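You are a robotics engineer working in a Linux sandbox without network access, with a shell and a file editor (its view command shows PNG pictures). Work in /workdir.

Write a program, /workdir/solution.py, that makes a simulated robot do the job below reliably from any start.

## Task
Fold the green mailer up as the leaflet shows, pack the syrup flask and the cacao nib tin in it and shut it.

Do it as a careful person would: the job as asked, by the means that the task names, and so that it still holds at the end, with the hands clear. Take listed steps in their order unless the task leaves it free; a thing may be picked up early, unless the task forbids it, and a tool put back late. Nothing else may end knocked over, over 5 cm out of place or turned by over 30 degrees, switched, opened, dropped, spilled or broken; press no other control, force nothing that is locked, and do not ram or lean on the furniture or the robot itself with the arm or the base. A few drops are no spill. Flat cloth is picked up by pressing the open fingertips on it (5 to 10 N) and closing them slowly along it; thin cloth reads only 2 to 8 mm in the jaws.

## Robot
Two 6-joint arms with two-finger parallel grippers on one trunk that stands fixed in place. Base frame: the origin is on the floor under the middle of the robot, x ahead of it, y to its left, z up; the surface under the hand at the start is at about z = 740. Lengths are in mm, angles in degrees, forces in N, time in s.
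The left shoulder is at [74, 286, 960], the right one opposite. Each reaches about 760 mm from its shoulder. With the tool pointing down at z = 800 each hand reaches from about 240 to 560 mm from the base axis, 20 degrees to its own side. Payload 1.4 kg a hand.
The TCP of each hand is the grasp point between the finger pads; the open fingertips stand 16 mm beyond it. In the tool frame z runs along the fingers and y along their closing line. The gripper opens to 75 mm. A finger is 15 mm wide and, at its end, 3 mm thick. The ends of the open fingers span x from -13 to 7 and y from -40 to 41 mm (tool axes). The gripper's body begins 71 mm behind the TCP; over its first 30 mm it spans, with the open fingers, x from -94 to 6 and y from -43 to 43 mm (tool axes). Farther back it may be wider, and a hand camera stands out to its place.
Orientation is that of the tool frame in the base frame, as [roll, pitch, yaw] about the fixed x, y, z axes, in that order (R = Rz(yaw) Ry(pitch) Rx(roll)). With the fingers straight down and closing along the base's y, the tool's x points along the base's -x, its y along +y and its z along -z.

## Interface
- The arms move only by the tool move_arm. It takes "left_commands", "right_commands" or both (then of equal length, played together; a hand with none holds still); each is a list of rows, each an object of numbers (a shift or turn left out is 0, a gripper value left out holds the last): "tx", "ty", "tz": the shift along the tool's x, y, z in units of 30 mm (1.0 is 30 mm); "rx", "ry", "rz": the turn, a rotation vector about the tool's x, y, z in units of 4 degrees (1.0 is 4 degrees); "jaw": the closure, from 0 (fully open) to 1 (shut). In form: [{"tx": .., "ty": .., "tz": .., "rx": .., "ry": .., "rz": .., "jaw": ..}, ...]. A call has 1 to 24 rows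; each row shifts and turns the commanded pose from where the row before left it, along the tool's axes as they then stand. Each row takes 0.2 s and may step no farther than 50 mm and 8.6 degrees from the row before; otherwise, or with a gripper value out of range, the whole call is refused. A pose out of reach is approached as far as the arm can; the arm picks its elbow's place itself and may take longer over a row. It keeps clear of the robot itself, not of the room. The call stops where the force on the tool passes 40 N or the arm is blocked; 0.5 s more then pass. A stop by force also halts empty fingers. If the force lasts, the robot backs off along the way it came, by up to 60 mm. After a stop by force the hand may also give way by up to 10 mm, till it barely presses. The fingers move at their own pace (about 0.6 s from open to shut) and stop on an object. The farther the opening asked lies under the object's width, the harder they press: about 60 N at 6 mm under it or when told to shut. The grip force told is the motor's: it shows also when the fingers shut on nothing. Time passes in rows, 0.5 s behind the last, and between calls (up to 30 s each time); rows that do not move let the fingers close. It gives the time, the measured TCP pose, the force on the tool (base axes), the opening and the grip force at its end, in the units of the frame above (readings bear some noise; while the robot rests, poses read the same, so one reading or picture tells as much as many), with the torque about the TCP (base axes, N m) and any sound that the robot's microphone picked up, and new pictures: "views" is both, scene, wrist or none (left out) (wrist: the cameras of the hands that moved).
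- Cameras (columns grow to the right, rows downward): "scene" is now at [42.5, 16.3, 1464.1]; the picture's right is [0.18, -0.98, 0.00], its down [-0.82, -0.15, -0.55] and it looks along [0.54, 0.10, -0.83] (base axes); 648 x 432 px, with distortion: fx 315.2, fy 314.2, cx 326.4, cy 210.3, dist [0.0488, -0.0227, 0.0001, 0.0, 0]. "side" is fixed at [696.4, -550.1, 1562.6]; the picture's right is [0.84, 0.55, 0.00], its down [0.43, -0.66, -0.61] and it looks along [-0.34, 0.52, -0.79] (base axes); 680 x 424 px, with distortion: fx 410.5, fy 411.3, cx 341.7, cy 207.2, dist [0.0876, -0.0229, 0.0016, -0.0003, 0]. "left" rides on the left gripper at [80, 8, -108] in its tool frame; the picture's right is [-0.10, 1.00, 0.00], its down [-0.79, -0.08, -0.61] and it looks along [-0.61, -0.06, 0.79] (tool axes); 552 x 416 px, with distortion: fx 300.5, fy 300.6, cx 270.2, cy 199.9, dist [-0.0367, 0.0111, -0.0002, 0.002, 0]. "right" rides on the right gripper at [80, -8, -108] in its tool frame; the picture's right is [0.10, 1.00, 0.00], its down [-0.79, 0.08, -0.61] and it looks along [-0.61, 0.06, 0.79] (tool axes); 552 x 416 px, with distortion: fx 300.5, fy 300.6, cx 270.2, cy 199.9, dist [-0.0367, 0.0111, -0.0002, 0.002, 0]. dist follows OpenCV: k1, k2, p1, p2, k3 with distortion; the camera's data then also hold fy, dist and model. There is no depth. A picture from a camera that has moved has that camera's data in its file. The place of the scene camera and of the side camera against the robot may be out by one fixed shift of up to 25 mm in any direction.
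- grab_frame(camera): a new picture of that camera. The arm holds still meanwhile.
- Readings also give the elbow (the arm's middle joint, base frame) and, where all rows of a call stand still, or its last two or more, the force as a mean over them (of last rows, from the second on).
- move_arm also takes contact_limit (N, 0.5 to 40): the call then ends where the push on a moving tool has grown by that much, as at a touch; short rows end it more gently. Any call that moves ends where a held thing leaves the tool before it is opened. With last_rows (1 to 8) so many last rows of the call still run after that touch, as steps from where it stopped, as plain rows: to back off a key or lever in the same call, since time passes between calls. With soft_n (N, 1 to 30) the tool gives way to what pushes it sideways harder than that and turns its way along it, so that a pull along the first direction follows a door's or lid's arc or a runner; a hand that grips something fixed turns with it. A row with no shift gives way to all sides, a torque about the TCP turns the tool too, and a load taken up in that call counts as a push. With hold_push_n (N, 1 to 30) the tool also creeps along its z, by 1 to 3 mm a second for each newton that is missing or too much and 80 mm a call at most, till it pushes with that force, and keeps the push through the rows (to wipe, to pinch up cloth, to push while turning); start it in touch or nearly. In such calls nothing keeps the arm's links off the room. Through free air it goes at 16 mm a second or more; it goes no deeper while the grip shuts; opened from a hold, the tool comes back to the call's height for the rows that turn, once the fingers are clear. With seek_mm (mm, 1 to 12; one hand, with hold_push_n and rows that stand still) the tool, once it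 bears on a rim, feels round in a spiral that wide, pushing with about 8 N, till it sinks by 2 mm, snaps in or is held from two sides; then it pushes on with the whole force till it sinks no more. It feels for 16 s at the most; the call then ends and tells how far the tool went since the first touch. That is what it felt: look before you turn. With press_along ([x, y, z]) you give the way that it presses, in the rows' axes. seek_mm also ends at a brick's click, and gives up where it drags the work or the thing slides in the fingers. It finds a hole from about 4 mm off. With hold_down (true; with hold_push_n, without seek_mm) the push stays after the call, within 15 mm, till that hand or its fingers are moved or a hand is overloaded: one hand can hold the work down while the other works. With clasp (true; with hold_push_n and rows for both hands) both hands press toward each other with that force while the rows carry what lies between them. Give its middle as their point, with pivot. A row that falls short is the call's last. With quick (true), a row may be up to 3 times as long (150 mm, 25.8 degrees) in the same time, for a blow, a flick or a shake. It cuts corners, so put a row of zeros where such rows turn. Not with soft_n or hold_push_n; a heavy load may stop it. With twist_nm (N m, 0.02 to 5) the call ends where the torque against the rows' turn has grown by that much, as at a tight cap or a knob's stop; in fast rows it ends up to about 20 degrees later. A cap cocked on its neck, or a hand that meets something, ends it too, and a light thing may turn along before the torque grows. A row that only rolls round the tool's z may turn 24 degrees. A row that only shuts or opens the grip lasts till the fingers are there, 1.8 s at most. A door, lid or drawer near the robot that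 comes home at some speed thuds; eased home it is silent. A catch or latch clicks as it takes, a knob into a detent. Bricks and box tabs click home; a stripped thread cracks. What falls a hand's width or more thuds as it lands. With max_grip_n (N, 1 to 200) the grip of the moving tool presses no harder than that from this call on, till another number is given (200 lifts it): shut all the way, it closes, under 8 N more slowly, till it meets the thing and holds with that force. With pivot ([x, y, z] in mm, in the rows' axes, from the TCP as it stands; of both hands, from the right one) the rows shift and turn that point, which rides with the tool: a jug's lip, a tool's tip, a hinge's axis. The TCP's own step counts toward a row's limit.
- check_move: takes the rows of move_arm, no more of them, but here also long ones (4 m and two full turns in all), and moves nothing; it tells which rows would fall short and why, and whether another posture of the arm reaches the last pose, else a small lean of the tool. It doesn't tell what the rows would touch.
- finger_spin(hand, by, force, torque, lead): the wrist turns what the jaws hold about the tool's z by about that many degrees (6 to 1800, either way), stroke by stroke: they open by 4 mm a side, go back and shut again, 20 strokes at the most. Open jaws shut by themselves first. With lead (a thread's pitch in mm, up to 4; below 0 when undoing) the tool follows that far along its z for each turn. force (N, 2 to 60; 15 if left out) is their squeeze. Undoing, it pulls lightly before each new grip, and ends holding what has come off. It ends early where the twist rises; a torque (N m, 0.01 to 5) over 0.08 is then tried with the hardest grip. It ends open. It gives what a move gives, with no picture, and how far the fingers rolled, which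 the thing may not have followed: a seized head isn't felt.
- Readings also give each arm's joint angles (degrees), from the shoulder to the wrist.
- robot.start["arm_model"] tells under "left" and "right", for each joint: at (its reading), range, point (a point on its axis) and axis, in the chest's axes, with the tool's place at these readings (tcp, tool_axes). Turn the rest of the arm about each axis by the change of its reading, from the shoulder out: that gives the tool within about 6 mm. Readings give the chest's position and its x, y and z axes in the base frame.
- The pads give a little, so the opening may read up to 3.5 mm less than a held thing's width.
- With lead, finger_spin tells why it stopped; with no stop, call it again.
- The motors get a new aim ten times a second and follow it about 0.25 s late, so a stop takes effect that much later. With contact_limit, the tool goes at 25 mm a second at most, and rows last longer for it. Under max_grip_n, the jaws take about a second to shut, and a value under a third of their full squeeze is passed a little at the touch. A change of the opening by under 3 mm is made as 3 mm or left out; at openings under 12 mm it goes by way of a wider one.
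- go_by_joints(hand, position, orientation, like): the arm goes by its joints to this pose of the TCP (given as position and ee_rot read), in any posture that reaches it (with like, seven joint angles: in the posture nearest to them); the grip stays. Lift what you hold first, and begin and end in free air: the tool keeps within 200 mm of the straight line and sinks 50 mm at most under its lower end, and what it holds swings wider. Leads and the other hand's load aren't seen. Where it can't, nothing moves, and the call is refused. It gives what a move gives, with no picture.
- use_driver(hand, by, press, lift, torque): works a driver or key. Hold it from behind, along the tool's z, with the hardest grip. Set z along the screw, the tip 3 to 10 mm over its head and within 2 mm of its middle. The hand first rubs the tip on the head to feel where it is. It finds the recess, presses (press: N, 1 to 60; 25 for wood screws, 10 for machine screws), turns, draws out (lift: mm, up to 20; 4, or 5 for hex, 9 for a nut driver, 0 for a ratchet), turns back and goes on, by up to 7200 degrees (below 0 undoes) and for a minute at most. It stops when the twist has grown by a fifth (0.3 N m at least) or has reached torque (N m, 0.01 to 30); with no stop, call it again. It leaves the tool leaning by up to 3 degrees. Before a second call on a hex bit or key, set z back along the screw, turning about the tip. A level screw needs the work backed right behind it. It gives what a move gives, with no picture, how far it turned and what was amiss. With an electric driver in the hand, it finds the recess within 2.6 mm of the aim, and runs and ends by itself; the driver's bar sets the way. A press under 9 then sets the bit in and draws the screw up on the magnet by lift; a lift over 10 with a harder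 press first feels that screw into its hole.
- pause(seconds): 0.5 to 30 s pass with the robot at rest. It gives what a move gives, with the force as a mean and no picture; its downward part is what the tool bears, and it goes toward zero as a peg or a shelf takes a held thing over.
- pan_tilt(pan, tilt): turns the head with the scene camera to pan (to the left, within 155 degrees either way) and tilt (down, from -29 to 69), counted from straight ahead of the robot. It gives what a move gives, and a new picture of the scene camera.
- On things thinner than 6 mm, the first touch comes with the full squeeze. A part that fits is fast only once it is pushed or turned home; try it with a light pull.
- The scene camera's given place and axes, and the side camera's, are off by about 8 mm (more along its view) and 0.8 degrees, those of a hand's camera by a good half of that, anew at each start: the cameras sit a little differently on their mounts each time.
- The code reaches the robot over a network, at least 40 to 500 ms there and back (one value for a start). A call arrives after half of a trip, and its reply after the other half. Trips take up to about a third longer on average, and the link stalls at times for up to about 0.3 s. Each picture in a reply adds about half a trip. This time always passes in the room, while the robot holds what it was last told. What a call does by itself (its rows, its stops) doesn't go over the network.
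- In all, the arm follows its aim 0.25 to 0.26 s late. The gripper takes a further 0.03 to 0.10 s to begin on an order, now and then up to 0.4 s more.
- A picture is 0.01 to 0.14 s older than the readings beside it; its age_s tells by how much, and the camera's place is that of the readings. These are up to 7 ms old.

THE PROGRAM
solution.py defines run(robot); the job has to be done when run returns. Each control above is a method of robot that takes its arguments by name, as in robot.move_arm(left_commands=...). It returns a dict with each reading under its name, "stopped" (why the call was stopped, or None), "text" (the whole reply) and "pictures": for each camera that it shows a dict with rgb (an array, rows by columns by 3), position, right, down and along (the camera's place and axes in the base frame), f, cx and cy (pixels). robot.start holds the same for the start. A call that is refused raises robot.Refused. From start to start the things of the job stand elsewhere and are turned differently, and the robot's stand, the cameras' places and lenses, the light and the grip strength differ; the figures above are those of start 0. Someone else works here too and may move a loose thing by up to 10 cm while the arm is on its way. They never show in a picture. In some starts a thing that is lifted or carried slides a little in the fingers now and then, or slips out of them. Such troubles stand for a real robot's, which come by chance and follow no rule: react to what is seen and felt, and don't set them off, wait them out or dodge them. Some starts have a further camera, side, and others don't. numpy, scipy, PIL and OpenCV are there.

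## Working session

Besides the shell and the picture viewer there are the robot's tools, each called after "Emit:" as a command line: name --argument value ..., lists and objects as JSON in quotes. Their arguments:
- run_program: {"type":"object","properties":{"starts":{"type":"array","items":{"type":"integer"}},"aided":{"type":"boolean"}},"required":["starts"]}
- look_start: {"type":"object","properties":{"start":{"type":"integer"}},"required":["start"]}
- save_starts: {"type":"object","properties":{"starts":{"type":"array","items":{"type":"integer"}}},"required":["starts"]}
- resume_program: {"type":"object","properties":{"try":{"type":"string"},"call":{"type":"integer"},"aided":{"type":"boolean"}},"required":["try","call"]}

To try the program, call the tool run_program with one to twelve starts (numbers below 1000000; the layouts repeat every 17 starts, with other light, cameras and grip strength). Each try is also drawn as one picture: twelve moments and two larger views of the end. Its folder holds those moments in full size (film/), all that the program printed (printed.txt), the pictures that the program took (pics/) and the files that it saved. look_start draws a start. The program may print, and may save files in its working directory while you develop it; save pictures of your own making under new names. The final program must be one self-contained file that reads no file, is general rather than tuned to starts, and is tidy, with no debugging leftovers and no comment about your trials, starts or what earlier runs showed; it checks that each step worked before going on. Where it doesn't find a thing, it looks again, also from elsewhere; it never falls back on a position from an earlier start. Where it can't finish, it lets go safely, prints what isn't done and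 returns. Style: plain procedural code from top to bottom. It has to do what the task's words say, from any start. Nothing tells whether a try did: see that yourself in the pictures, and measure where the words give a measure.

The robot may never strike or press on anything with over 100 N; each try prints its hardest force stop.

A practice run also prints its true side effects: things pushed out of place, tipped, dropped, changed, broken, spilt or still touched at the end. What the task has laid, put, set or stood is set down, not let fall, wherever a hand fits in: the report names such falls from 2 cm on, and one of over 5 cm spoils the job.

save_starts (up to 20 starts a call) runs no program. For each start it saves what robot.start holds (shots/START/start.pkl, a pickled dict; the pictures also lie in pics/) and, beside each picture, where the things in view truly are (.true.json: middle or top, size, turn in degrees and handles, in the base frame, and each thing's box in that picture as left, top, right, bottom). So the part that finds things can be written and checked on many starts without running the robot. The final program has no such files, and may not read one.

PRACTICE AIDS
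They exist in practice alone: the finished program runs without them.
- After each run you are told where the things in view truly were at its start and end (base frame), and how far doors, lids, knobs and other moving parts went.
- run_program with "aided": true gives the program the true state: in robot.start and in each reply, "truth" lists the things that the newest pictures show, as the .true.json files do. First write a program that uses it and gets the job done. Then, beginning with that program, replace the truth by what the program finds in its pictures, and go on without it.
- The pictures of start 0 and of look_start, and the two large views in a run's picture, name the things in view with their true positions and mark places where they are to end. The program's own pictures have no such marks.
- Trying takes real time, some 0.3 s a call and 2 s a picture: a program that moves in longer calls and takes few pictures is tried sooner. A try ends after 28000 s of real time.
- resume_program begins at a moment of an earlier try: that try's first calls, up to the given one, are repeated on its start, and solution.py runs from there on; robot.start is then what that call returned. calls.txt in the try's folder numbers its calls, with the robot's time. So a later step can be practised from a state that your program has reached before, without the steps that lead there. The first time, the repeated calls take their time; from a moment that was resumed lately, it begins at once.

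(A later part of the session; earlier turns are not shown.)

```bash
cd /workdir; cat arms.py
```

```text
import re
from collections import namedtuple

import cv2
import numpy as np
from scipy.optimize import least_squares, minimize
from scipy.spatial.transform import Rotation

HANDS = ('left', 'right')
TABLE = 740.0
CARD = 2.8
S = {}


class Setback(Exception):
    """A step did not go as meant."""


# ---------------------------------------------------------------- geometry

def vec(*a):
    return np.array(a, float)


def norm(v):
    return float(np.linalg.norm(v))


def unit(v):
    return np.asarray(v, float) / norm(v)


def rv(v):
    return cv2.Rodrigues(np.radians(np.asarray(v, float)))[0]


def rlog(R):
    return Rotation.from_matrix(R).as_rotvec(degrees=True)


def rot(axis, angle):
    a = np.radians(np.asarray(angle, float))
    i, j = (axis + 1) % 3, (axis + 2) % 3
    R = np.zeros(a.shape + (3, 3))
    R[..., axis, axis] = 1
    R[..., i, i] = R[..., j, j] = np.cos(a)
    R[..., j, i] = np.sin(a)
    R[..., i, j] = -np.sin(a)
    return R


def frame(z, x):
    z = unit(z)
    x = unit(np.asarray(x, float) - z * (z @ x))
    return np.column_stack([x, np.cross(z, x), z])


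def compose(a, b):
    return a[0] + a[1] @ b[0], a[1] @ b[1]


def invert(a):
    return -a[1].T @ a[0], a[1].T


def blend(a, b, f):
    return a[0] + (b[0] - a[0]) * f, a[1] @ rv(rlog(a[1].T @ b[1]) * f)


# ---------------------------------------------------------------- arms

DOWN = frame([0, 0, -1], vec(-1, 0, 0))
TIP = vec(44, 0, 182.3)
LIMITS = np.array([[-148, 173], [-88, 118], [2, 175], [-88, 88], [2, 178], [-118, 118]], float)
STIFFNESS = vec(80, 80, 80, 10, 10, 10)
# place and turn of a working point of the hand, the force and moment (N, N mm) that it exerts there,
# and that point from the fingertips
Spot = namedtuple('Spot', 'p R push point')
# joint offsets, sag per N m, shift of the arm's foot, shift and turn of its camera
ARM_MEAN = vec(0, 0, 0, 0, 0, 0, 0, .05, .3, .7, .5, 0, 0, 0, 0, 0, 0, 0, 0, 0, 0)
ARM_SPREAD = vec(1, 1, 2, 3, 3, 3, .01, .15, .3, .8, .8, .01, 7, 4, 3, 5, 5, 5, .4, .4, .4)


def side(hand):
    return 1 if hand == 'left' else -1


def other(hand):
    return 'right' if hand == 'left' else 'left'


def spot(pose, push=(0, 0, 0), point=(0, 0, 0), twist=(0, 0, 0)):
    return Spot(vec(*pose[0]), pose[1], vec(*push, *twist), vec(*point))


def chain(hand, q):
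    """Fingertip poses, joint places and joint axes for rows of joint angles."""
    s = side(hand)
    q = np.atleast_2d(q)
    links = [[60, 300 * s, 960], [20, 0, 0], [0, 0, 264], [-60, 0, 245], [0, 0, -74], [0, 0, 0]]
    signs = vec(-s, 1, 1, 1, s, s)
    angles = (q - [0, 0, 0, 180, 90, 0]) * signs
    p, R, places, axes = np.zeros((len(q), 3)), np.tile(np.eye(3), (len(q), 1, 1)), [], []
    for k, axis in enumerate((2, 1, 1, 1, 0, 2)):
        p = p + R @ vec(*links[k])
        R = R @ rot(axis, angles[:, k])
        places.append(p)
        axes.append(R[:, :, axis] * signs[k])
    R = R @ DOWN
    return p + R @ TIP, R, np.stack(places, 1), np.stack(axes, 1)


def ik(hand, pose):
    """Joint angles for a fingertip pose, and their margin to the limits."""
    s = side(hand)
    w = pose[0] - pose[1] @ TIP - [60, s * 300, 960]
    heading = np.degrees(np.arctan2(w[1], w[0]))
    M = rot(2, -heading) @ pose[1] @ DOWN.T
    pitch = np.arctan2(M[0, 2], M[2, 2])
    swing = np.degrees(np.arcsin(np.clip(-M[1, 2], -1, 1)))
    roll = np.degrees(np.arctan2(M[1, 0], M[1, 1]))
    r, z = np.hypot(w[0], w[1]) - 20 + 74 * np.sin(pitch), w[2] + 74 * np.cos(pitch)
    fore, d = np.hypot(60, 245), np.hypot(r, z)
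    bend = np.arccos(np.clip((d * d - 264 ** 2 - fore ** 2) / (528 * fore), -1, 1))
    upper = np.degrees(np.arctan2(r, z) - np.arctan2(fore * np.sin(bend), 264 + fore * np.cos(bend)))
    elbow = np.degrees(bend + np.arctan2(60, 245))
    q = vec(-s * heading, upper, elbow, np.degrees(pitch) + 180 - upper - elbow, 90 + s * swing, s * roll)
    return q, min((q - LIMITS[:, 0]).min(), (LIMITS[:, 1] - q).min(), (264 + fore - d) / 2)


def true_poses(hand, q, x):
    """Where the fingertips really are at the joint readings q, given the arm's errors x."""
    _, R, O, A = chain(hand, q)
    load = np.zeros((len(O), 6))
    masses = [(1.2, (O[:, 1] + O[:, 2]) / 2, 2), (1.0, (O[:, 2] + O[:, 3]) / 2, 3),
              (.45, .3 * O[:, 3] + .7 * O[:, 4], 4), (1.1, O[:, 4] + R @ vec(5, 0, 55), 6)]
    for mass, place, k in masses:
        load[:, :k] += (np.cross(place[:, None] - O, [0, 0, -.00981 * mass]) * A).sum(-1)[:, :k]
    p, R, _, _ = chain(hand, q + x[:6] + x[6:12] * load)
    return p + x[12:15], R


def corrected(hand, pose, bend=0):
    """The true pose at a pose as read; bend is a further turn of the joints."""
    q = ik(hand, pose)[0]
    p0, R0, _, _ = chain(hand, q)
    p, R = true_poses(hand, q + bend, S['arm'][hand])
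    return pose[0] + p[0] - p0[0], R[0] @ R0[0].T @ pose[1]


def commanded(hand, goal):
    """What to command so that the soft arm gets to a spot and pushes there as the spot says."""
    pose = goal.p - goal.R @ goal.point, goal.R
    guess = pose[0], rv(rlog(pose[1]))
    for _ in range(4):
        p, R = corrected(hand, guess)
        guess = guess[0] + pose[0] - p, guess[1] @ rv(rlog(R.T @ pose[1]))
    q = ik(hand, guess)[0]
    p0, R0, O, A = chain(hand, q)
    torque = ((np.cross(goal.p - O[0], goal.push[:3]) + goal.push[3:]) * A[0]).sum(1) / 1000
    p, R, _, _ = chain(hand, q + torque * (np.degrees(1 / STIFFNESS) + S['arm'][hand][6:12]))
    return guess[0] + p[0] - p0[0], R[0] @ R0[0].T @ guess[1]


def reading(hand, reply=None):
    reply = reply or S['reply']
    R = Rotation.from_euler('xyz', reply[hand + '_ee_rot'], degrees=True).as_matrix()
    return vec(*reply[hand + '_position']) + 16 * R[:, 2], R


def tip(hand):
    """The true pose of the fingertips, with what the load bends beyond the motors."""
    pose = reading(hand)
    torque = STIFFNESS * np.radians(ik(hand, pose)[0] - ik(hand, S['command'][hand])[0])
    return corrected(hand, pose, torque * S['arm'][hand][6:12])


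def here(hand):
    """The spot where the hand's working point is."""
    p, R = tip(hand)
    point = S['aim'][hand].point
    return Spot(p + R @ point, R, np.zeros(6), point)


def opening(hand):
    return S['reply'][hand + '_opening']


def rest_at_reading(hand):
    S['command'][hand], S['adrift'][hand] = reading(hand), True
    S['aim'][hand] = here(hand)


def reseat(hand):
    """Rows only add to the last command; where that is in doubt, give it anew as a whole pose, in free air."""
    (p, R), (q, Q) = S['command'][hand], reading(hand)
    if S['adrift'][hand] or norm(p - q) > 7 or norm(rlog(R.T @ Q)) > 2:
        try:
            S['reply'] = S['robot'].go_by_joints(
                hand=hand, position=(p - 16 * R[:, 2]).tolist(), like=list(S['reply'][hand + '_joint angles']),
                orientation=Rotation.from_matrix(R).as_euler('xyz', degrees=True).tolist())
            S['adrift'][hand] = False
        except S['robot'].Refused:
            rest_at_reading(hand)


def begin(robot):
    S.update(robot=robot, reply=robot.start, command={}, adrift={}, moved=(), clicks=0)
    S['arm'] = {h: ARM_MEAN.copy() for h in HANDS}
    S['aim'] = {h: Spot(None, None, None, np.zeros(3)) for h in HANDS}
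    for h in HANDS:
        rest_at_reading(h)


def between(a, b, f):
    return Spot(*blend(a, b, f), a.push + (b.push - a.push) * f, a.point + (b.point - a.point) * f)


def row_between(a, b):
    (p, R), (q, Q) = a, b
    step = np.r_[R.T @ (q - 16 * Q[:, 2] - p + 16 * R[:, 2]) / 30, rlog(R.T @ Q) / 4]
    return dict(zip(('tx', 'ty', 'tz', 'rx', 'ry', 'rz'), step.tolist()))


def play(spots, jaws, options):
    """One call of the arms: a row for each spot."""
    poses = {h: [S['command'][h]] + [commanded(h, goal) for goal in path] for h, path in spots.items()}
    rows = {h + '_commands': [dict(row_between(a, b), **jaw) for a, b, jaw in zip(way, way[1:], jaws[h])]
            for h, way in poses.items()}
    try:
        S['reply'] = reply = S['robot'].move_arm(**rows, **options)
    except S['robot'].Refused as refusal:
        raise Setback(str(refusal))
    S['moved'] = list(spots)
    S['clicks'] += str(reply.get('heard')).count('click')
    short = re.search(r'(left|right) hand out of reach.*?row (\d+).*?short by ([\d.]+) mm', reply['text'])
    if reply['stopped']:
        for h in HANDS:
            rest_at_reading(h)
        raise Setback(reply['stopped'])
    for h, way in poses.items():
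        k = int(short[2]) if short else len(spots[h])
        S['command'][h], S['aim'][h] = way[k], spots[h][k - 1]
        if short and h == short[1]:
            share = min(1, float(short[3]) / (norm(way[k][0] - way[k - 1][0]) + .1))
            S['command'][h], S['adrift'][h] = blend(way[k], way[k - 1], share), True
    if short and (k < len(spots[h]) - 1 or float(short[3]) > 8):
        raise Setback('a place is out of reach')


def move(paths, step=35.0, gap=None, gradual=False, rest=0, **options):
    """Take one hand or both through lists of spots, in step, and set the fingers' gap on the way."""
    paths = {h: [S['aim'][h]] + (path if isinstance(path, list) else [path]) for h, path in paths.items()}
    spots = {h: [] for h in paths}
    for k in range(1, max(map(len, paths.values()))):
        legs, n = {h: (path + path[-1:] * k)[k - 1:k + 1] for h, path in paths.items()}, 1
        for h, (a, b) in legs.items():
            c, d = commanded(h, a), commanded(h, b)
            n = max(n, norm(b.p - a.p) / step, norm(d[0] - c[0]) / max(step, 15), norm(rlog(c[1].T @ d[1])) / 7)
        for h, (a, b) in legs.items():
            spots[h] += [between(a, b, f) for f in np.linspace(0, 1, int(np.ceil(n)) + 1)[1:]]
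    count, jaws = max(map(len, spots.values())), {}
    for h, path in spots.items():
        path += path[-1:] * rest
        shares = np.minimum(1, np.arange(1, len(path) + 1) / (count if gradual else 1))
        jaws[h] = [{} if gap is None else {'jaw': float(np.clip(1 - (gap * f + opening(h) * (1 - f)) / 75, 0, 1))}
                   for f in shares]
    for k in range(0, count + rest, 24):
        play(*({h: rows[k:k + 24] for h, rows in table.items()} for table in (spots, jaws)), options)


def go(hand, *path, **options):
    move({hand: list(path)}, **options)


def insist(hand, *path, **options):
    """Go along a path, and on to its end if the arm stops on the way."""
    for way in (path, path[-1:]):
        try:
            return go(hand, *way, **options)
        except Setback:
            continue


def go_both(path_of, **options):
    move({h: path_of(h) for h in HANDS}, **options)


def shifted(goal, by):
    return goal._replace(p=goal.p + by)


def slack(goal):
    return goal._replace(push=np.zeros(6))


def lag(hand, goal, mask=(1, 1, 1)):
    """What the hand lacks of a spot along those of the mailer's axes that the mask names."""
    return S['box'][1] @ (S['box'][1].T @ (goal.p - here(hand).p) * mask)


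def make_up(hands, tolerance=3, tries=3, mask=(1, 1, 1)):
    """Shift the commands by what the hands still lack of their aims; gives the shifts."""
    goals, bias = {h: S['aim'][h] for h in hands}, {h: np.zeros(3) for h in hands}
    for _ in range(tries):
        lags = {h: lag(h, goals[h], mask) for h in hands}
        if max(map(norm, lags.values())) < tolerance:
            break
        if max(map(norm, lags.values())) > 30:
            raise Setback('something is in the way')
        bias = {h: bias[h] + lags[h] for h in hands}
        move({h: shifted(goals[h], bias[h]) for h in hands})
    return bias


def near(hand, *path, tolerance=3, tries=3, mask=(1, 1, 1), **options):
    """Go along a path and make up for the lag at its end; gives the shift that this took."""
    go(hand, *path, **options)
    return make_up([hand], tolerance, tries, mask)[hand]


def track(hand, *path, **options):
    """Go leg by leg, shifting the command by the lag of the legs before."""
    bias = np.zeros(3)
    for goal in path:
        insist(hand, shifted(goal, bias), **options)
        bias = np.clip(bias + .8 * lag(hand, goal, (0, 1, 1)), -20, 20)


def swing(hand, goal):
    """A way to a spot along which the joints turn evenly."""
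    a, b = (ik(hand, (g.p - g.R @ g.point, g.R))[0] for g in (S['aim'][hand], goal))
    legs = int(abs(a - b).max() / 25) + 1
    return [spot(pose) for pose in zip(*chain(hand, np.linspace(a, b, legs + 1))[:2])][1:-1] + [goal]
```

```bash
cd /workdir; cat cams.py mailer.py eyes.py; cat harness.py; cat mk.py
```

```text
# ---------------------------------------------------------------- cameras

def camera_pose(picture):
    u, _, v = np.linalg.svd(np.column_stack([picture['right'], picture['down'], picture['along']]))
    return vec(*picture['position']), u @ v


def project(picture, pose, points):
    Y = (np.asarray(points, float) - pose[0]) @ pose[1]
    z = np.maximum(Y[..., 2], 5)
    x, y = Y[..., 0] / z, Y[..., 1] / z
    k1, k2, p1, p2, k3 = picture.get('dist', np.zeros(5))
    r = np.minimum(x * x + y * y, 2.5)
    g = 1 + r * (k1 + r * (k2 + r * k3))
    return np.stack([picture['f'] * (x * g + 2 * p1 * x * y + p2 * (r + 2 * x * x)) + picture['cx'],
                     picture.get('fy', picture['f']) * (y * g + p1 * (r + 2 * y * y) + 2 * p2 * x * y)
                     + picture['cy']], -1)


def sample(image, uv):
    return cv2.remap(image, np.float32(uv[..., 0]), np.float32(uv[..., 1]), cv2.INTER_LINEAR)


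def mount(hand, x):
    p, R = S['mount'][hand]
    return p + x[15:18], rv(x[18:21]) @ R


HALF = np.array([(0, -114.6), (7, -117.5), (10, -124.6), (93, -124.6), (93, -122.5), (120, -121), (143, -108),
                 (143, -62), (140, -58.8), (93, -58.8), (93, -57.2), (163.5, -57.2), (163.5, -53.2), (235.7, -50.8),
                 (235.7, 50.8), (163.5, 53.2), (163.5, 57.2), (93, 57.2), (93, 58.8), (140, 58.8), (143, 62),
                 (143, 108), (120, 121), (93, 122.5), (83, 127), (100, 131.7), (112.5, 138.3), (125, 148.7),
                 (135, 161), (142.5, 174), (142.5, 207.5), (83, 229), (83, 236), (77.7, 236), (77.7, 279),
                 (75.5, 288), (69, 295), (60, 297.3), (0, 297.3)], float)
OUTLINE = np.vstack([HALF, HALF[-2:0:-1] * [-1, 1]])


def rim(polygon, step=4.0):
    """Points along an anticlockwise polygon, and their outward normals."""
    points, normals = [], []
    for a, b in zip(polygon, np.roll(polygon, -1, 0)):
        n = int(norm(b - a) / step)
        for k in range(n):
            points.append([*(a + (b - a) * (k + .5) / n), 0])
            normals.append(unit([b[1] - a[1], a[0] - b[0], 0]))
    return np.array(points), np.array(normals)


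def fit_flat(picture, pose, search=10):
    """The camera's pose against the flat blank, from the blank's outline, with its information matrix."""
    p, R = pose
    image = cv2.GaussianBlur(picture['rgb'].astype(np.float32), (0, 0), .7)
    red = image[..., 0].copy()
    green = np.float32((image[..., 1] > 1.15 * red) & (image[..., 1] > 40))
    bright = np.float32((red > 100) & (image[..., 1] < 1.1 * red))
    edge, N = rim(OUTLINE)
    soft = cv2.GaussianBlur(green - bright, (0, 0), 3)
    turns = [R @ rv([a, b, 0]) for a in range(-search, search + 1) for b in range(-search, search + 1)]
    scores = [sample(soft, project(picture, (p, Q), np.stack([edge - 4 * N, edge + 4 * N]))) for Q in turns]
    R = turns[np.argmax([np.maximum(v[0], 0) @ np.maximum(-v[1], 0) for v in scores])]
    for reach in (14, 9, 5, 3, 3):
        P = edge + np.outer(((p - edge) * N).sum(1) < 0, [0, 0, CARD])
        uv = project(picture, (p, R), P)
        n = (project(picture, (p, R), P + np.cross([0, 0, 1], N)) - uv)[:, ::-1] * [1, -1]
        n *= (np.sign(((project(picture, (p, R), P + N) - uv) * n).sum(1)) / (np.hypot(*n.T) + 1e-9))[:, None]
        s = np.arange(-reach - 4, reach + 4.1, .5)
        lines = uv[:, None] + s[None, :, None] * n[:, None]
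        values = sample(red, lines)
        slope = values[:, 9:-7] - values[:, 7:-9]
        good = slope * (sample(green, lines)[:, :-16] > .9) * (sample(bright, lines)[:, 16:] > .9)
        i = np.arange(len(P))
        k = np.clip(np.argmax(good * np.exp(-(s[8:-8] / reach) ** 2 / 2), 1), 1, good.shape[1] - 2)
        ok = (good[i, k] > 12) & ((P - p) @ R[:, 2] > 30)
        if ok.sum() < 40:
            return None
        bend = np.minimum(slope[i, k - 1] - 2 * slope[i, k] + slope[i, k + 1], -1e-3)
        offset = s[8:-8][k] + .5 * np.clip(.5 * (slope[i, k - 1] - slope[i, k + 1]) / bend, -1, 1)
        found = uv + offset[:, None] * n

        def misses(x):
            d = project(picture, (p + x[:3], rv(x[3:]) @ R), P[ok]) - found[ok]
            return np.r_[(d * n[ok]).sum(1), x[:3] / 20, x[3:] / 5]

        fit = least_squares(misses, np.zeros(6), loss='cauchy', f_scale=reach / 4)
        p, R = p + fit.x[:3], rv(fit.x[3:]) @ R
    if np.median(abs(fit.fun)) > .7:
        return None
    spread = 2 * np.linalg.inv(fit.jac.T @ fit.jac) + np.diag([.5] * 3 + [.1] * 3) ** 2
    return dict(pose=(p, R), count=int(ok.sum()), weight=np.linalg.cholesky(np.linalg.inv(spread)).T)


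def fingertips(hand, reply):
    """Pairs of (point in the fingertip frame, its pixel) for the finger ends in a wrist picture."""
    picture, gap = reply['pictures'][hand], reply[hand + '_opening']
    pairs = []
    for y in ((-gap / 2 - 1, gap / 2 + 1) if gap > 20 else (0,)):
        point = vec(5.5, y, 0)
        u, v = np.int32(project(picture, S['mount'][hand], point)) - [45, 35]
        patch = cv2.GaussianBlur(picture['rgb'][v:v + 80, u:u + 90, 1].astype(np.float32), (0, 0), .6)
        patch = cv2.resize(patch, None, fx=4, fy=4, interpolation=cv2.INTER_CUBIC)
        dark = np.percentile(patch[-40:], 12)
        level = (dark + np.percentile(patch[:60], 40)) / 2
        for _ in range(2):
            count, labels, stats, _ = cv2.connectedComponentsWithStats(np.uint8(patch < level))
            rooted = [k for k in range(1, count)
                      if stats[k, 1] + stats[k, 3] == len(patch) and 24 < stats[k, 1] < len(patch) - 24]
            if not rooted:
                break
            k = max(rooted, key=lambda j: stats[j, 4])
            top = stats[k, 1]
            columns = np.nonzero(labels[top:top + 10] == k)[1]
            above = patch[top - 20:top - 8, int(columns.mean())].mean()
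            level = (patch[top + 10:top + 24, int(columns.mean())].mean() + above) / 2
        else:
            if np.ptp(columns) < 56 and above > 1.4 * dark:
                pairs.append((point, vec(u + (columns.mean() + .5) / 4 - .5, v + top / 4 - .5)))
    return pairs


def box_frame(x):
    return vec(x[0], x[1], TABLE), rot(2, x[2])


def calibrate(views, tips, lenses, guess, spread):
    """Fit both arms' errors and the blank's place to wrist views of the blank and of the fingertips."""
    def unpack(y):
        arms = {h: ARM_MEAN + ARM_SPREAD * y[3 + 21 * k:24 + 21 * k] for k, h in enumerate(HANDS)}
        return guess + spread * y[:3], arms

    def misses(y):
        place, arms = unpack(y)
        out = []
        for h in HANDS:
            m = mount(h, arms[h])
            out += [(project(lenses[h], m, point) - pixel) / .7 for point, pixel in tips[h]]
            if views[h]:
                for view, *pose in zip(views[h], *true_poses(h, np.array([v['q'] for v in views[h]]), arms[h])):
                    p, R = compose(invert(box_frame(place)), compose(pose, m))
                    turn = np.degrees(cv2.Rodrigues(R @ view['pose'][1].T)[0][:, 0])
                    out.append(view['weight'] @ np.r_[p - view['pose'][0], turn])
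        r = np.concatenate(out)
        return np.r_[y, r / (1 + r * r / 4) ** .25]

    fit = least_squares(misses, np.zeros(45))
    S['place'], S['arm'] = unpack(fit.x)
    return float(np.sqrt(np.mean(fit.fun[45:] ** 2)))


# ---------------------------------------------------------------- the mailer

# each panel's parent, a point of its crease, the way it extends from there and its corners, in the flat blank
PANELS = {
    'base': (None, (0, 0), (0, 0), [(-93.2, -56.5), (93.2, -56.5), (93.2, 56.5), (-93.2, 56.5)]),
    'front': ('base', (0, -56.5), (0, -1), [(-90, -124.6), (90, -124.6), (90, -56.5), (-90, -56.5)]),
    'back': ('base', (0, 56.5), (0, 1), [(-90, 56.5), (90, 56.5), (90, 125.6), (-90, 125.6)]),
    'lid': ('back', (0, 125.6), (0, 1), [(-82, 125.6), (82, 125.6), (82, 235.3), (-82, 235.3)]),
    'tuck': ('lid', (0, 235.3), (0, 1), [(-77.7, 235.3), (77.7, 235.3), (77.7, 283), (72, 293), (60, 297.3),
                                         (-60, 297.3), (-72, 293), (-77.7, 283)])}
for which in HANDS:
    for part, parent, corners in (
            (' wall', 'base', [(93.2, 57.2), (93.2, -57.2), (162.3, -57.2), (162.3, 57.2)]),
            (' top', which + ' wall', [(162.3, 53.2), (162.3, -53.2), (169, -53.2), (169, 53.2)]),
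            (' lining', which + ' top', [(169, 53.2), (169, -53.2), (236.5, -50.8), (236.5, 50.8)]),
            (' front ear', 'front', [(90, -58.8), (90, -122.5), (120, -121), (143, -108), (143, -59.5)]),
            (' back ear', 'back', [(90, 58.8), (90, 122.5), (120, 121), (143, 108), (143, 59.5)]),
            (' wing', 'lid', [(82, 127), (82, 229), (142.5, 207.5), (142.5, 174), (125, 148.7), (104, 133)])):
        PANELS[which + part] = (parent, (-side(which) * corners[0][0], 0), (-side(which), 0),
                                [(-side(which) * x, y) for x, y in corners])


def panel(name, folds):
    """The pose that takes the flat blank to where this panel is, given the angles of the creases."""
    parent, point, way, _ = PANELS[name]
    if parent is None:
        return np.zeros(3), np.eye(3)
    point, R = vec(*point, CARD / 2), rv(vec(way[1], -way[0], 0) * folds.get(name, 0))
    return compose(panel(parent, folds), (point - R @ point, R))


def on(name, folds, point):
    p, R = panel(name, folds)
    return p + R @ vec(*point)


def cut_sides(name):
    """The sides of a panel that are cut edges, not creases."""
    corners = np.array(PANELS[name][3])
    creases = [(point, way) for key, (parent, point, way, _) in PANELS.items() if parent and name in (key, parent)]
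    pairs = [[k, (k + 1) % len(corners)] for k in range(len(corners))]
    return [pair for pair in pairs if all(abs((corners[pair] - point) @ way).max() > .1 for point, way in creases)]


CUTS = {name: cut_sides(name) for name in PANELS}
SLOTS = np.array([[(x * u, y * v, CARD) for u, v in ((85.3, 17.5), (90, 17.5), (90, 41), (85.3, 41))]
                  for x in (1, -1) for y in (1, -1)])


def ori(hand, yaw=0, out=0, back=0):
    """Fingers down in the mailer's axes: yaw 0 has the camera to the front, 90 to the hand's own side;
    the hand leans out to that side and back toward the robot."""
    s = side(hand)
    return rv([back, -s * out, 0]) @ rot(2, 90 - s * yaw) @ DOWN


def at(p, R, push=(0, 0, 0), point=(0, 0, 0), twist=(0, 0, 0)):
    """A spot given in the mailer's axes."""
    axes = S['box'][1]
    return spot(compose(S['box'], (vec(*p), R)), axes @ vec(*push), point, axes @ vec(*twist))


def local(pose):
    return compose(invert(S['box']), pose)


# ---------------------------------------------------------------- seeing the mailer

PLATE = [(170, -400, 893), (170, 400, 893), (-100, 400, 893), (-100, -400, 893)]
View = namedtuple('View', 'picture pose colours green known')


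def balanced(picture):
    """The picture with the table top made white."""
    rgb = cv2.GaussianBlur(picture['rgb'].astype(np.float32), (0, 0), .5)
    light = rgb.min(2)
    return rgb / np.median(rgb[light >= np.percentile(light, 80)], 0)


def warm(colours):
    red, green, blue = np.moveaxis(colours, 2, 0)
    return (red - blue > .22 * (red + blue) + .015) & (red > 1.1 * green)


def view_of(picture, pose):
    """How much of each pixel is green card, and which pixels the robot does not hide."""
    colours, square = balanced(picture), np.ones((3, 3), np.uint8)
    excess = colours[..., 1] - colours[..., 0]
    tint = excess / (colours[..., 1] + colours[..., 0] + .03)
    pure = np.clip((tint / np.median(np.r_[.25, tint[tint > .12]]) - .3) / .45, 0, 1)
    wide = np.ones((5, 5), np.uint8)
    share = np.clip(1.12 * excess / np.maximum(cv2.dilate(cv2.blur(excess, (3, 3)), wide), .05), 0, 1)
    green = np.maximum(pure, share * cv2.dilate(pure, wide)) * (colours[..., 2] < 1.08 * colours[..., 1] + .02)
    links, hands = np.zeros((2, *green.shape), np.uint8)
    for h in HANDS:
        tips, _, joints, _ = (value[0] for value in chain(h, ik(h, reading(h))[0]))
        for mask, a, b, width in ((links, joints[1], joints[2], 100), (links, joints[2], joints[3], 95),
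                                  (hands, joints[3], tips, 280)):
            depth = ((a + b) / 2 - pose[0]) @ pose[1][:, 2]
            if depth > 150:
                cv2.line(mask, *np.int32(project(picture, pose, [a, b])).tolist(), 1, int(picture['f'] * width / depth))
    cv2.fillConvexPoly(links, np.int32(project(picture, pose, PLATE)), 1)
    dark = hands & (colours.max(2) < .52) & (pure < .3) & ~warm(colours)
    dark = cv2.morphologyEx(dark, cv2.MORPH_OPEN, np.ones((4, 4), np.uint8))
    return View(picture, pose, colours, green, np.float32(links | cv2.dilate(dark, square, iterations=2) == 0))


def drawn(view, place, folds, window):
    """The mailer's green faces as they would show in a window (left, top, width, height) of a view."""
    pose = compose(invert(box_frame(place)), view.pose)
    canvas, slabs = np.zeros((window[3] * 3, window[2] * 3), np.uint8), []
    for name, (_, _, _, corners) in PANELS.items():
        p, R = panel(name, folds)
        heights = (0, CARD) if (pose[0] - p) @ R[:, 2] > CARD / 2 else (CARD, 0)
        slabs.append((name, np.array([[(x, y, z) for x, y in corners] for z in heights]) @ R.T + p))

    def pixels(points):
        return np.int32((project(view.picture, pose, points) - window[:2] + 1 / 3) * 48)

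    for name, slab in sorted(slabs, key=lambda s: -norm(s[1].mean((0, 1)) - pose[0])):
        far, near = pixels(slab)
        cv2.fillConvexPoly(canvas, cv2.convexHull(np.vstack([far, near])), 255, 8, 4)
        for i, j in CUTS[name]:
            cv2.fillConvexPoly(canvas, np.array([far[i], far[j], near[j], near[i]]), 0, 8, 4)
        cv2.fillConvexPoly(canvas, near, 255, 8, 4)
        if name == 'base':
            cv2.fillPoly(canvas, list(pixels(SLOTS)), 0, 8, 4)
    return np.float32(cv2.resize(canvas, window[2:], interpolation=cv2.INTER_AREA)) / 255


def search_mailer(view, place, folds, turns):
    """Where in the whole picture the mailer fits best."""
    signs, best = (2 * view.green - 1) * view.known, (-np.inf, None)
    size = signs.shape[::-1]
    for turn in turns:
        u, v = np.int32(project(view.picture, view.pose, vec(*place[:2], TABLE))).tolist()
        shape = drawn(view, place + [0, 0, turn], folds, (u - 150, v - 150, 300, 300))
        scores = cv2.filter2D(signs, -1, shape, anchor=(150, 150), borderType=cv2.BORDER_CONSTANT)
        if scores.max() > best[0]:
            best = scores.max(), vec(*on_table(view, np.unravel_index(scores.T.argmax(), size))[:2], place[2] + turn)
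    return best[1]


def on_table(view, pixel, height=0):
    """The point of a level over the table that shows at a pixel."""
    ray = vec(0, 0, 1)
    for _ in range(6):
        ray[:2] += (pixel - project(view.picture, (np.zeros(3), np.eye(3)), ray * 100)) / view.picture['f']
    ray = view.pose[1] @ ray
    return view.pose[0] + ray * (TABLE + height - view.pose[0][2]) / ray[2]


def fit_mailer(view, place, folds, free=(), scan=()):
    """The mailer's place and the angles of the free creases that match a view best, and the share left amiss.
    The creases in scan are tried through their whole range."""
    names = list(dict.fromkeys([*scan, *free]))
    reach = np.array([(x, y, z) for x in (-260, 260) for y in (-150, 320) for z in (0, 130)], float)
    corners = project(view.picture, compose(invert(box_frame(place)), view.pose), reach)
    low, high = (np.int32(np.clip(c, 0, view.green.shape[::-1])).tolist() for c in (corners.min(0), corners.max(0)))
    window = *low, high[0] - low[0], high[1] - low[1]
    green, known = (image[low[1]:high[1], low[0]:high[0]] for image in (view.green, view.known))
    x = vec(*place, *(folds.get(name, 0) for name in names))
    steps = vec(1.5, 1.5, .5, *[2.5] * len(names))
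    most = vec(*[np.inf] * 3, *({'front': 94, 'back': 94, 'lid': 92}.get(name, 140) for name in names))

    def misses(y, blur):
        wrong = (drawn(view, y[:3], {**folds, **dict(zip(names, y[3:]))}, window) - green) * known
        return cv2.GaussianBlur(wrong, (0, 0), blur).ravel()

    for blur in (3, 1.5, .8):
        for k in range(3, 3 + len(scan) * (blur > 1)):
            trials = [np.r_[x[:k], angle, x[k + 1:]] for angle in (x[k], *np.arange(0, min(most[k], 121), 8))]
            x = min(trials, key=lambda y: norm(misses(y, .8)))
        for _ in range(4):
            r = misses(x, blur)
            J = np.array([misses(x + d, blur) - misses(x - d, blur) for d in np.diag(steps)]).T / 2
            move_by = -np.linalg.solve(J.T @ J + .02 * np.eye(len(x)), J.T @ r)
            trials = [np.minimum(x + steps * np.clip(move_by * f, -6, 6), most) for f in (0, .5, 1, 2)]
            x = min(trials, key=lambda y: norm(misses(y, blur)))
            if abs(move_by).max() < .15:
                break
    folds = {**folds, **dict(zip(names, x[3:].tolist()))}
    shape = drawn(view, x[:3], folds, window) * known
    near_it = cv2.dilate(shape, np.ones((9, 9), np.uint8)) > .5
    return x[:3], folds, float((abs(misses(x, 1.2)).reshape(shape.shape)[near_it] > .5).sum() / (shape.sum() + 1))


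# ---------------------------------------------------------------- seeing the flask and the tin

# length (without the flask's cap), width and height
ITEMS = {'syrup flask': vec(92, 52, 22), 'cacao nib tin': vec(80, 52, 20)}


def item_mask(view, name):
    """The pixels that have an item's colour."""
    red, _, blue = np.moveaxis(view.colours, 2, 0)
    return np.uint8(warm(view.colours) & ((red > .55) & (red - blue > .3) if name == 'syrup flask' else red < .62))


def block(view, size, place, floor=0):
    """The outline in a view of a block that stands on the table."""
    corners = np.array([(x, y, z) for x in (-.5, .5) for y in (-.5, .5) for z in (0, 1)]) * size + [0, 0, floor]
    p, R = box_frame(place)
    return cv2.convexHull(np.float32(project(view.picture, view.pose, corners @ R.T + p)))[:, 0]


def find_item(view, name):
    """The place (x, y, turn) of an item that lies flat on the table, or None."""
    size, found = ITEMS[name], []
    red, green, blue = np.moveaxis(view.colours, 2, 0)
    stain = np.clip(2 * (red - blue) if name == 'syrup flask' else 1.7 - 2 * green - view.green, 0, 1)

    def contrasts(place, width):
        outline = block(view, size - [1, 1, 0], place)
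        sides = np.roll(outline, -1, 0) - outline
        lengths = np.hypot(*sides.T)
        points = outline[:, None] + np.linspace(.1, .9, 9)[:, None] * sides[:, None]
        normals = (sides[:, ::-1] * [1, -1] / lengths[:, None])[:, None] * width
        steps = sample(stain, points - normals) - sample(stain, points + normals)
        return steps, sample(view.known, points) * lengths[:, None] / (9 * lengths.sum())

    def score(place, width):
        return -np.multiply(*contrasts(place, width)).sum()

    mask = cv2.morphologyEx(item_mask(view, name), cv2.MORPH_CLOSE, np.ones((5, 5), np.uint8))
    for contour in cv2.findContours(mask, cv2.RETR_EXTERNAL, cv2.CHAIN_APPROX_NONE)[0]:
        place = vec(*on_table(view, np.float32(cv2.minAreaRect(contour)[0]), size[2] * .7)[:2], 0)
        area = cv2.contourArea(block(view, size, place))
        if not (150 < place[0] < 850 and abs(place[1]) < 750
                and .35 * area < cv2.contourArea(cv2.convexHull(contour)) < 1.5 * area):
            continue
        pixel = area ** .5 / 30
        place = min((place + [x, y, turn] for x in (-7, 0, 7) for y in (-7, 0, 7) for turn in range(-90, 90, 12)),
                    key=lambda guess: score(guess, 2 * pixel))
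        for width in (1.6 * pixel, max(.9, .6 * pixel)):
            place = minimize(score, place, width, 'Nelder-Mead',
                             options=dict(initial_simplex=place + 3 * np.eye(4, 3), xatol=.2, fatol=.002)).x
        steps, weights = contrasts(place, max(1.2, pixel))
        found.append(((weights * (steps > .2)).sum(), place))
    sure, place = max(found, key=lambda f: f[0], default=(0, None))
    return place if sure > .62 else None


import pickle, time, zlib, base64, sys, traceback
np.set_printoptions(precision=0, suppress=True, linewidth=250)
LAY=[(317,-108),(377,31),(287,2),(391,127),(297,15),(353,101),(321,-153),(277,-43),(375,32),(372,40),(376,-27),(455,-57),(361,14),(423,70),(329,-63),(365,48),(284,-37)]
CAP=1400; LOG=[]; CALLS=[0]; TRUE={}; SEEN={}; REC=[]; PICS=[0]
NAME={'front wall':'front','back wall':'back','lid':'lid','tuck flap':'tuck'}
for h_ in HANDS:
    for a_,b_ in (('outer wall','wall'),('wall top','top'),('inner wall','lining'),('front ear','front ear'),('back ear','back ear'),('lid wing','wing')): NAME[h_+' '+a_]=h_+' '+b_
def short(n): return n if ' ' not in n else n[0].upper()+''.join(w[0] for w in n.split()[1:]) if 'ear' in n else n[0].upper()+n.split()[1][:3]
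def log(*a):
    with open('out.txt','a') as f: f.write(' '.join(str(x) for x in a)+'\n')
def iv(v): return '('+' '.join('%d'%round(x) for x in v)+')'
class Spy:
    def __init__(s,r): s.r=r; s.start=r.start
    def __getattr__(s,n):
        f=getattr(s.r,n)
        if n=='Refused': return f
        def g(**k):
            o=f(**k); CALLS[0]+=1
            if o.get('t',0)>s.start['t']+CAP: raise SystemError('time cap')
            for t in o.get('truth',[]):
                if 'now' in t and t['name'][13:] in NAME: TRUE[NAME[t['name'][13:]]]=round(t['now'])
                elif t['name']=='green mailer': TRUE['box']=iv([*t['centre'],t['yaw'],t['tilt']])
                elif t['name'] in ITEMS: TRUE[t['name'][:5]]=iv([*t['centre'],t['yaw'],t['tilt']])
            if n=='go_by_joints':
                h=k['hand']; log(CALLS[0],'t%.0f'%o['t'],'RESEAT',h,*['%s %s'%(iv(reading(h,r)[0]-S['command'][h][0]),iv(rlog(reading(h,r)[1]@S['command'][h][1].T))) for r in (S['reply'],o)],o['stopped'])
            return o
        return g
def changes():
    o=['%s=%s'%(short(k),v) for k,v in TRUE.items() if v!=SEEN.get(k,0) and (isinstance(v,str) or abs(v-SEEN.get(k,0))>1)]
    SEEN.update({k:v for k,v in TRUE.items() if isinstance(v,str) or abs(v-SEEN.get(k,0))>1}); return ' '.join(o)
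def caller():
    f=sys._getframe(2)
    while f and f.f_code.co_name in ('g','moved','move','go','go_both','play','near','make_up','pinches','rolled','<dictcomp>','track','insist','press_home','survey_at_home','pinch','<listcomp>','<lambda>','survey','survey_','scene_view','<genexpr>','wrist_view','find_item_'): f=f.f_back
    return '%s:%d'%(f.f_code.co_name,f.f_lineno-OFFSET)
play_=play
def play(spots,jaws,options):
    n=CALLS[0]; aims={h:path[-1] for h,path in spots.items()}
    try: play_(spots,jaws,options)
    finally:
        if CALLS[0]>n: moved(aims,S['reply'])
def moved(k,o):
    parts=[]; B=S.get('box',(np.zeros(3),np.eye(3)))
    for h in HANDS:
        if h in k:
            p=here(h).p; d=B[1].T@(k[h].p-p)
            parts.append('%s%s lag%s F%s o%.0f'%(h[0],iv(B[1].T@(p-B[0])),iv(d),iv(B[1].T@vec(*o[h+'_ft_force'])),o[h+'_opening']))
            if 'sink_tabs' in caller(): parts[-1]=parts[-1][:parts[-1].rindex(' o')]+' o%.1f g%.0f'%(o[h+'_opening'],o[h+'_grasp_force'])
            if 'stand_end' in caller(): parts.append('roll %.1f/%.1f'%tuple(np.degrees(np.arcsin((B[1].T@R)[2,1]*np.sign((B[1].T@R)[1,1]))) for R in (here(h).R,k[h].R)))
    log(CALLS[0],'t%.0f'%o['t'],caller(),*parts,'|',changes(),*['!! '+str(o[x])[:150] for x in ('heard','stopped') if o.get(x)],*(['!! SHORT '+re.search(r'\w+ hand out of reach.*',o['text'])[0][:260]] if 'as far as the arm can' in o['text'] else []))
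lid_=lid_from_side
def lid_from_side():
    r=lid_(); log(CALLS[0],'  SIDE',round(r),'true',TRUE.get('lid'),TRUE.get('tuck'),'place',iv(REC[-1]['out'][0]),'amiss %.2f'%LAST[0]); return r
survey_,fit_,find_item_,attempt_,calibrate_,withdraw_,run_=survey,fit_mailer,find_item,attempt,calibrate,withdraw,run
LAST=[None]
def fit_mailer(view,place,folds,free=(),scan=()):
    r=fit_(view,place,folds,free,scan); LAST[0]=r[2]
    REC.append(dict(call=CALLS[0],pose=view.pose,known=np.packbits(view.known>.5),place=place,folds=dict(folds),free=tuple(free),scan=tuple(scan),out=r,true=dict(TRUE),picture={k:v for k,v in view.picture.items() if k!='rgb'},jpg=cv2.imencode('.png',view.picture['rgb'])[1] if r[2]>9 else None))
    return r
def survey(*free,**k):
    t=time.process_time(); who=caller()
    try: return survey_(*free,**k)
    finally:
        names=list(dict.fromkeys([*k.get('scan',()),*free]))
        log(CALLS[0],'  SURVEY',who,iv(S['place']),'true',TRUE.get('box'),'amiss %.2f'%LAST[0],*['%s %.0f/%s'%(short(n),S['folds'].get(n,0),TRUE.get(n)) for n in names],'cpu %.1f'%(time.process_time()-t),'|',changes())
def find_item(view,name):
    r=find_item_(view,name); log(CALLS[0],'  ITEM',name,None if r is None else iv(r),'true',TRUE.get(name[:5])); return r
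def calibrate(views,tips,*a):
    t=time.process_time(); r=calibrate_(views,tips,*a)
    log('  CAL',[len(v) for v in views.values()],[len(v) for v in tips.values()],'rms %.2f'%r,iv(S['place']),'true',TRUE.get('box'),'cpu %.1f'%(time.process_time()-t)); return r
def withdraw():
    log('  WITHDRAW',S['why'])
    for c in ('side','scene'):
        if c in S['robot'].start['pictures'] or c in S.get('cameras',()): S['robot'].grab_frame(camera=c)
    log(CALLS[0],'   ',changes()); withdraw_()
def plain(x):
    if isinstance(x,Spot): return ('Spot',*x)
    if isinstance(x,dict): return {k:plain(v) for k,v in x.items()}
    return x
def unplain(x):
    if isinstance(x,tuple) and x and isinstance(x[0],str) and x[0]=='Spot': return Spot(*x[1:])
    if isinstance(x,dict): return {k:unplain(v) for k,v in x.items()}
    return x
home_=survey_at_home; DONE=[]
def survey_at_home(*a,**k):
    global HOME
    key=TRUE0[0]
    if key in SHOVE and STAGE[0]-1==SHOVE[key][0] and not DONE:
        DONE.append(1); survey(*a,**k); keep=HOME; HOME=vec(*SHOVE[key][1]); log('  SHOVE',HOME)
        try: fetch_mailer()
        finally: HOME=keep
    return home_(*a,**k)
TRUE0=[None]
STAGE=[0]; FIRST=[0]
def attempt(step,*a):
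    k=STAGE[0]; STAGE[0]+=1
    if k<FIRST[0] or k>UPTO: return True
    if k==FIRST[0] and ST:
        FRESH=dict(S)
        S.update(unplain(STATE[0]['S'])); TRUE.update(STATE[0]['true']); SEEN.update(TRUE); CALLS[0]=STATE[0]['calls']; S['reply']={**STATE[0]['reply'],'pictures':{}}; S.update(upright=FRESH['upright'])
    S.setdefault('cameras',list(S['robot'].start.get('pictures',{})))
    state=dict(S=plain({x:v for x,v in S.items() if x not in('robot','reply')}),true=TRUE,calls=CALLS[0],stage=k,reply={x:v for x,v in S['reply'].items() if x not in('pictures','truth')})
    open('s%d.state'%k,'w').write(base64.b64encode(zlib.compress(pickle.dumps(state))).decode())
    log('== STAGE',k,step.__name__,*a,'call',CALLS[0],'t',S['reply']['t'],'real %.0f'%(time.time()-T0))
    def tried(*a):
        r=step(*a); log('== RESULT',k,step.__name__,r,'|',' '.join('%s=%s'%(short(n),v) for n,v in TRUE.items() if v)); return r
    try: return attempt_(tried,*a)
    finally: pickle.dump(REC,open('rec.pkl','wb'))
STATE=[]; T0=time.time()
def run(robot):
    spy=Spy(robot)
    for t in robot.start.get('truth',[]):
        if t['name']=='green mailer': TRUE0[0]=min(range(17),key=lambda j:norm(vec(*LAY[j])-t['centre'][:2]))
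    if ST:
        states=[pickle.loads(zlib.decompress(base64.b64decode(s))) for s in ST]
        STATE.append(min(states,key=lambda s:sum(norm(vec(*s['reply'][h+'_joint angles'])-robot.start[h+'_joint angles']) for h in HANDS if h+'_joint angles' in robot.start)+abs(s['reply']['t']-robot.start['t'])))
        FIRST[0]=STATE[0]['stage']; spy.start={**STATE[0]['reply'],'pictures':{h:dict(position=[0,0,0],right=[1,0,0],down=[0,1,0],along=[0,0,1]) for h in HANDS}}
    try: run_(spy)
    except Exception:
        log('CRASH',traceback.format_exc()); print('CRASH')
    log('== END t',S['reply']['t'],'real %.0f'%(time.time()-T0))
"""python3 mk.py [final] | [upto=K] [runs/xxx/sK.state ...]"""
import sys,py_compile
parts=[''.join(l for l in open(f) if not l.rstrip().endswith('# dev')) for f in ('arms.py','cams.py','mailer.py','eyes.py','job.py')]
src=''.join(parts)
if sys.argv[1:]!=['final']:
    upto=[int(a[5:]) for a in sys.argv[1:] if a.startswith('upto=')] or [99]
    off=''.join(parts[:4]).count('\n')
    src+='\nSHOVE=%s'%([a[6:] for a in sys.argv[1:] if a.startswith('shove=')] or ['{}'])[0]
    src+='\nOFFSET=%d; UPTO=%d\nST=%r\n'%(off,upto[0],[open(a).read() for a in sys.argv[1:] if a.endswith('.state')])+open('harness.py').read()+''.join(open(a[5:]).read() for a in sys.argv[1:] if a.startswith('hook='))
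    open('job_built.py','w').write(parts[4])
open('solution.py','w').write(src); py_compile.compile('solution.py',doraise=True); print(src.count('\n'),'lines')
```

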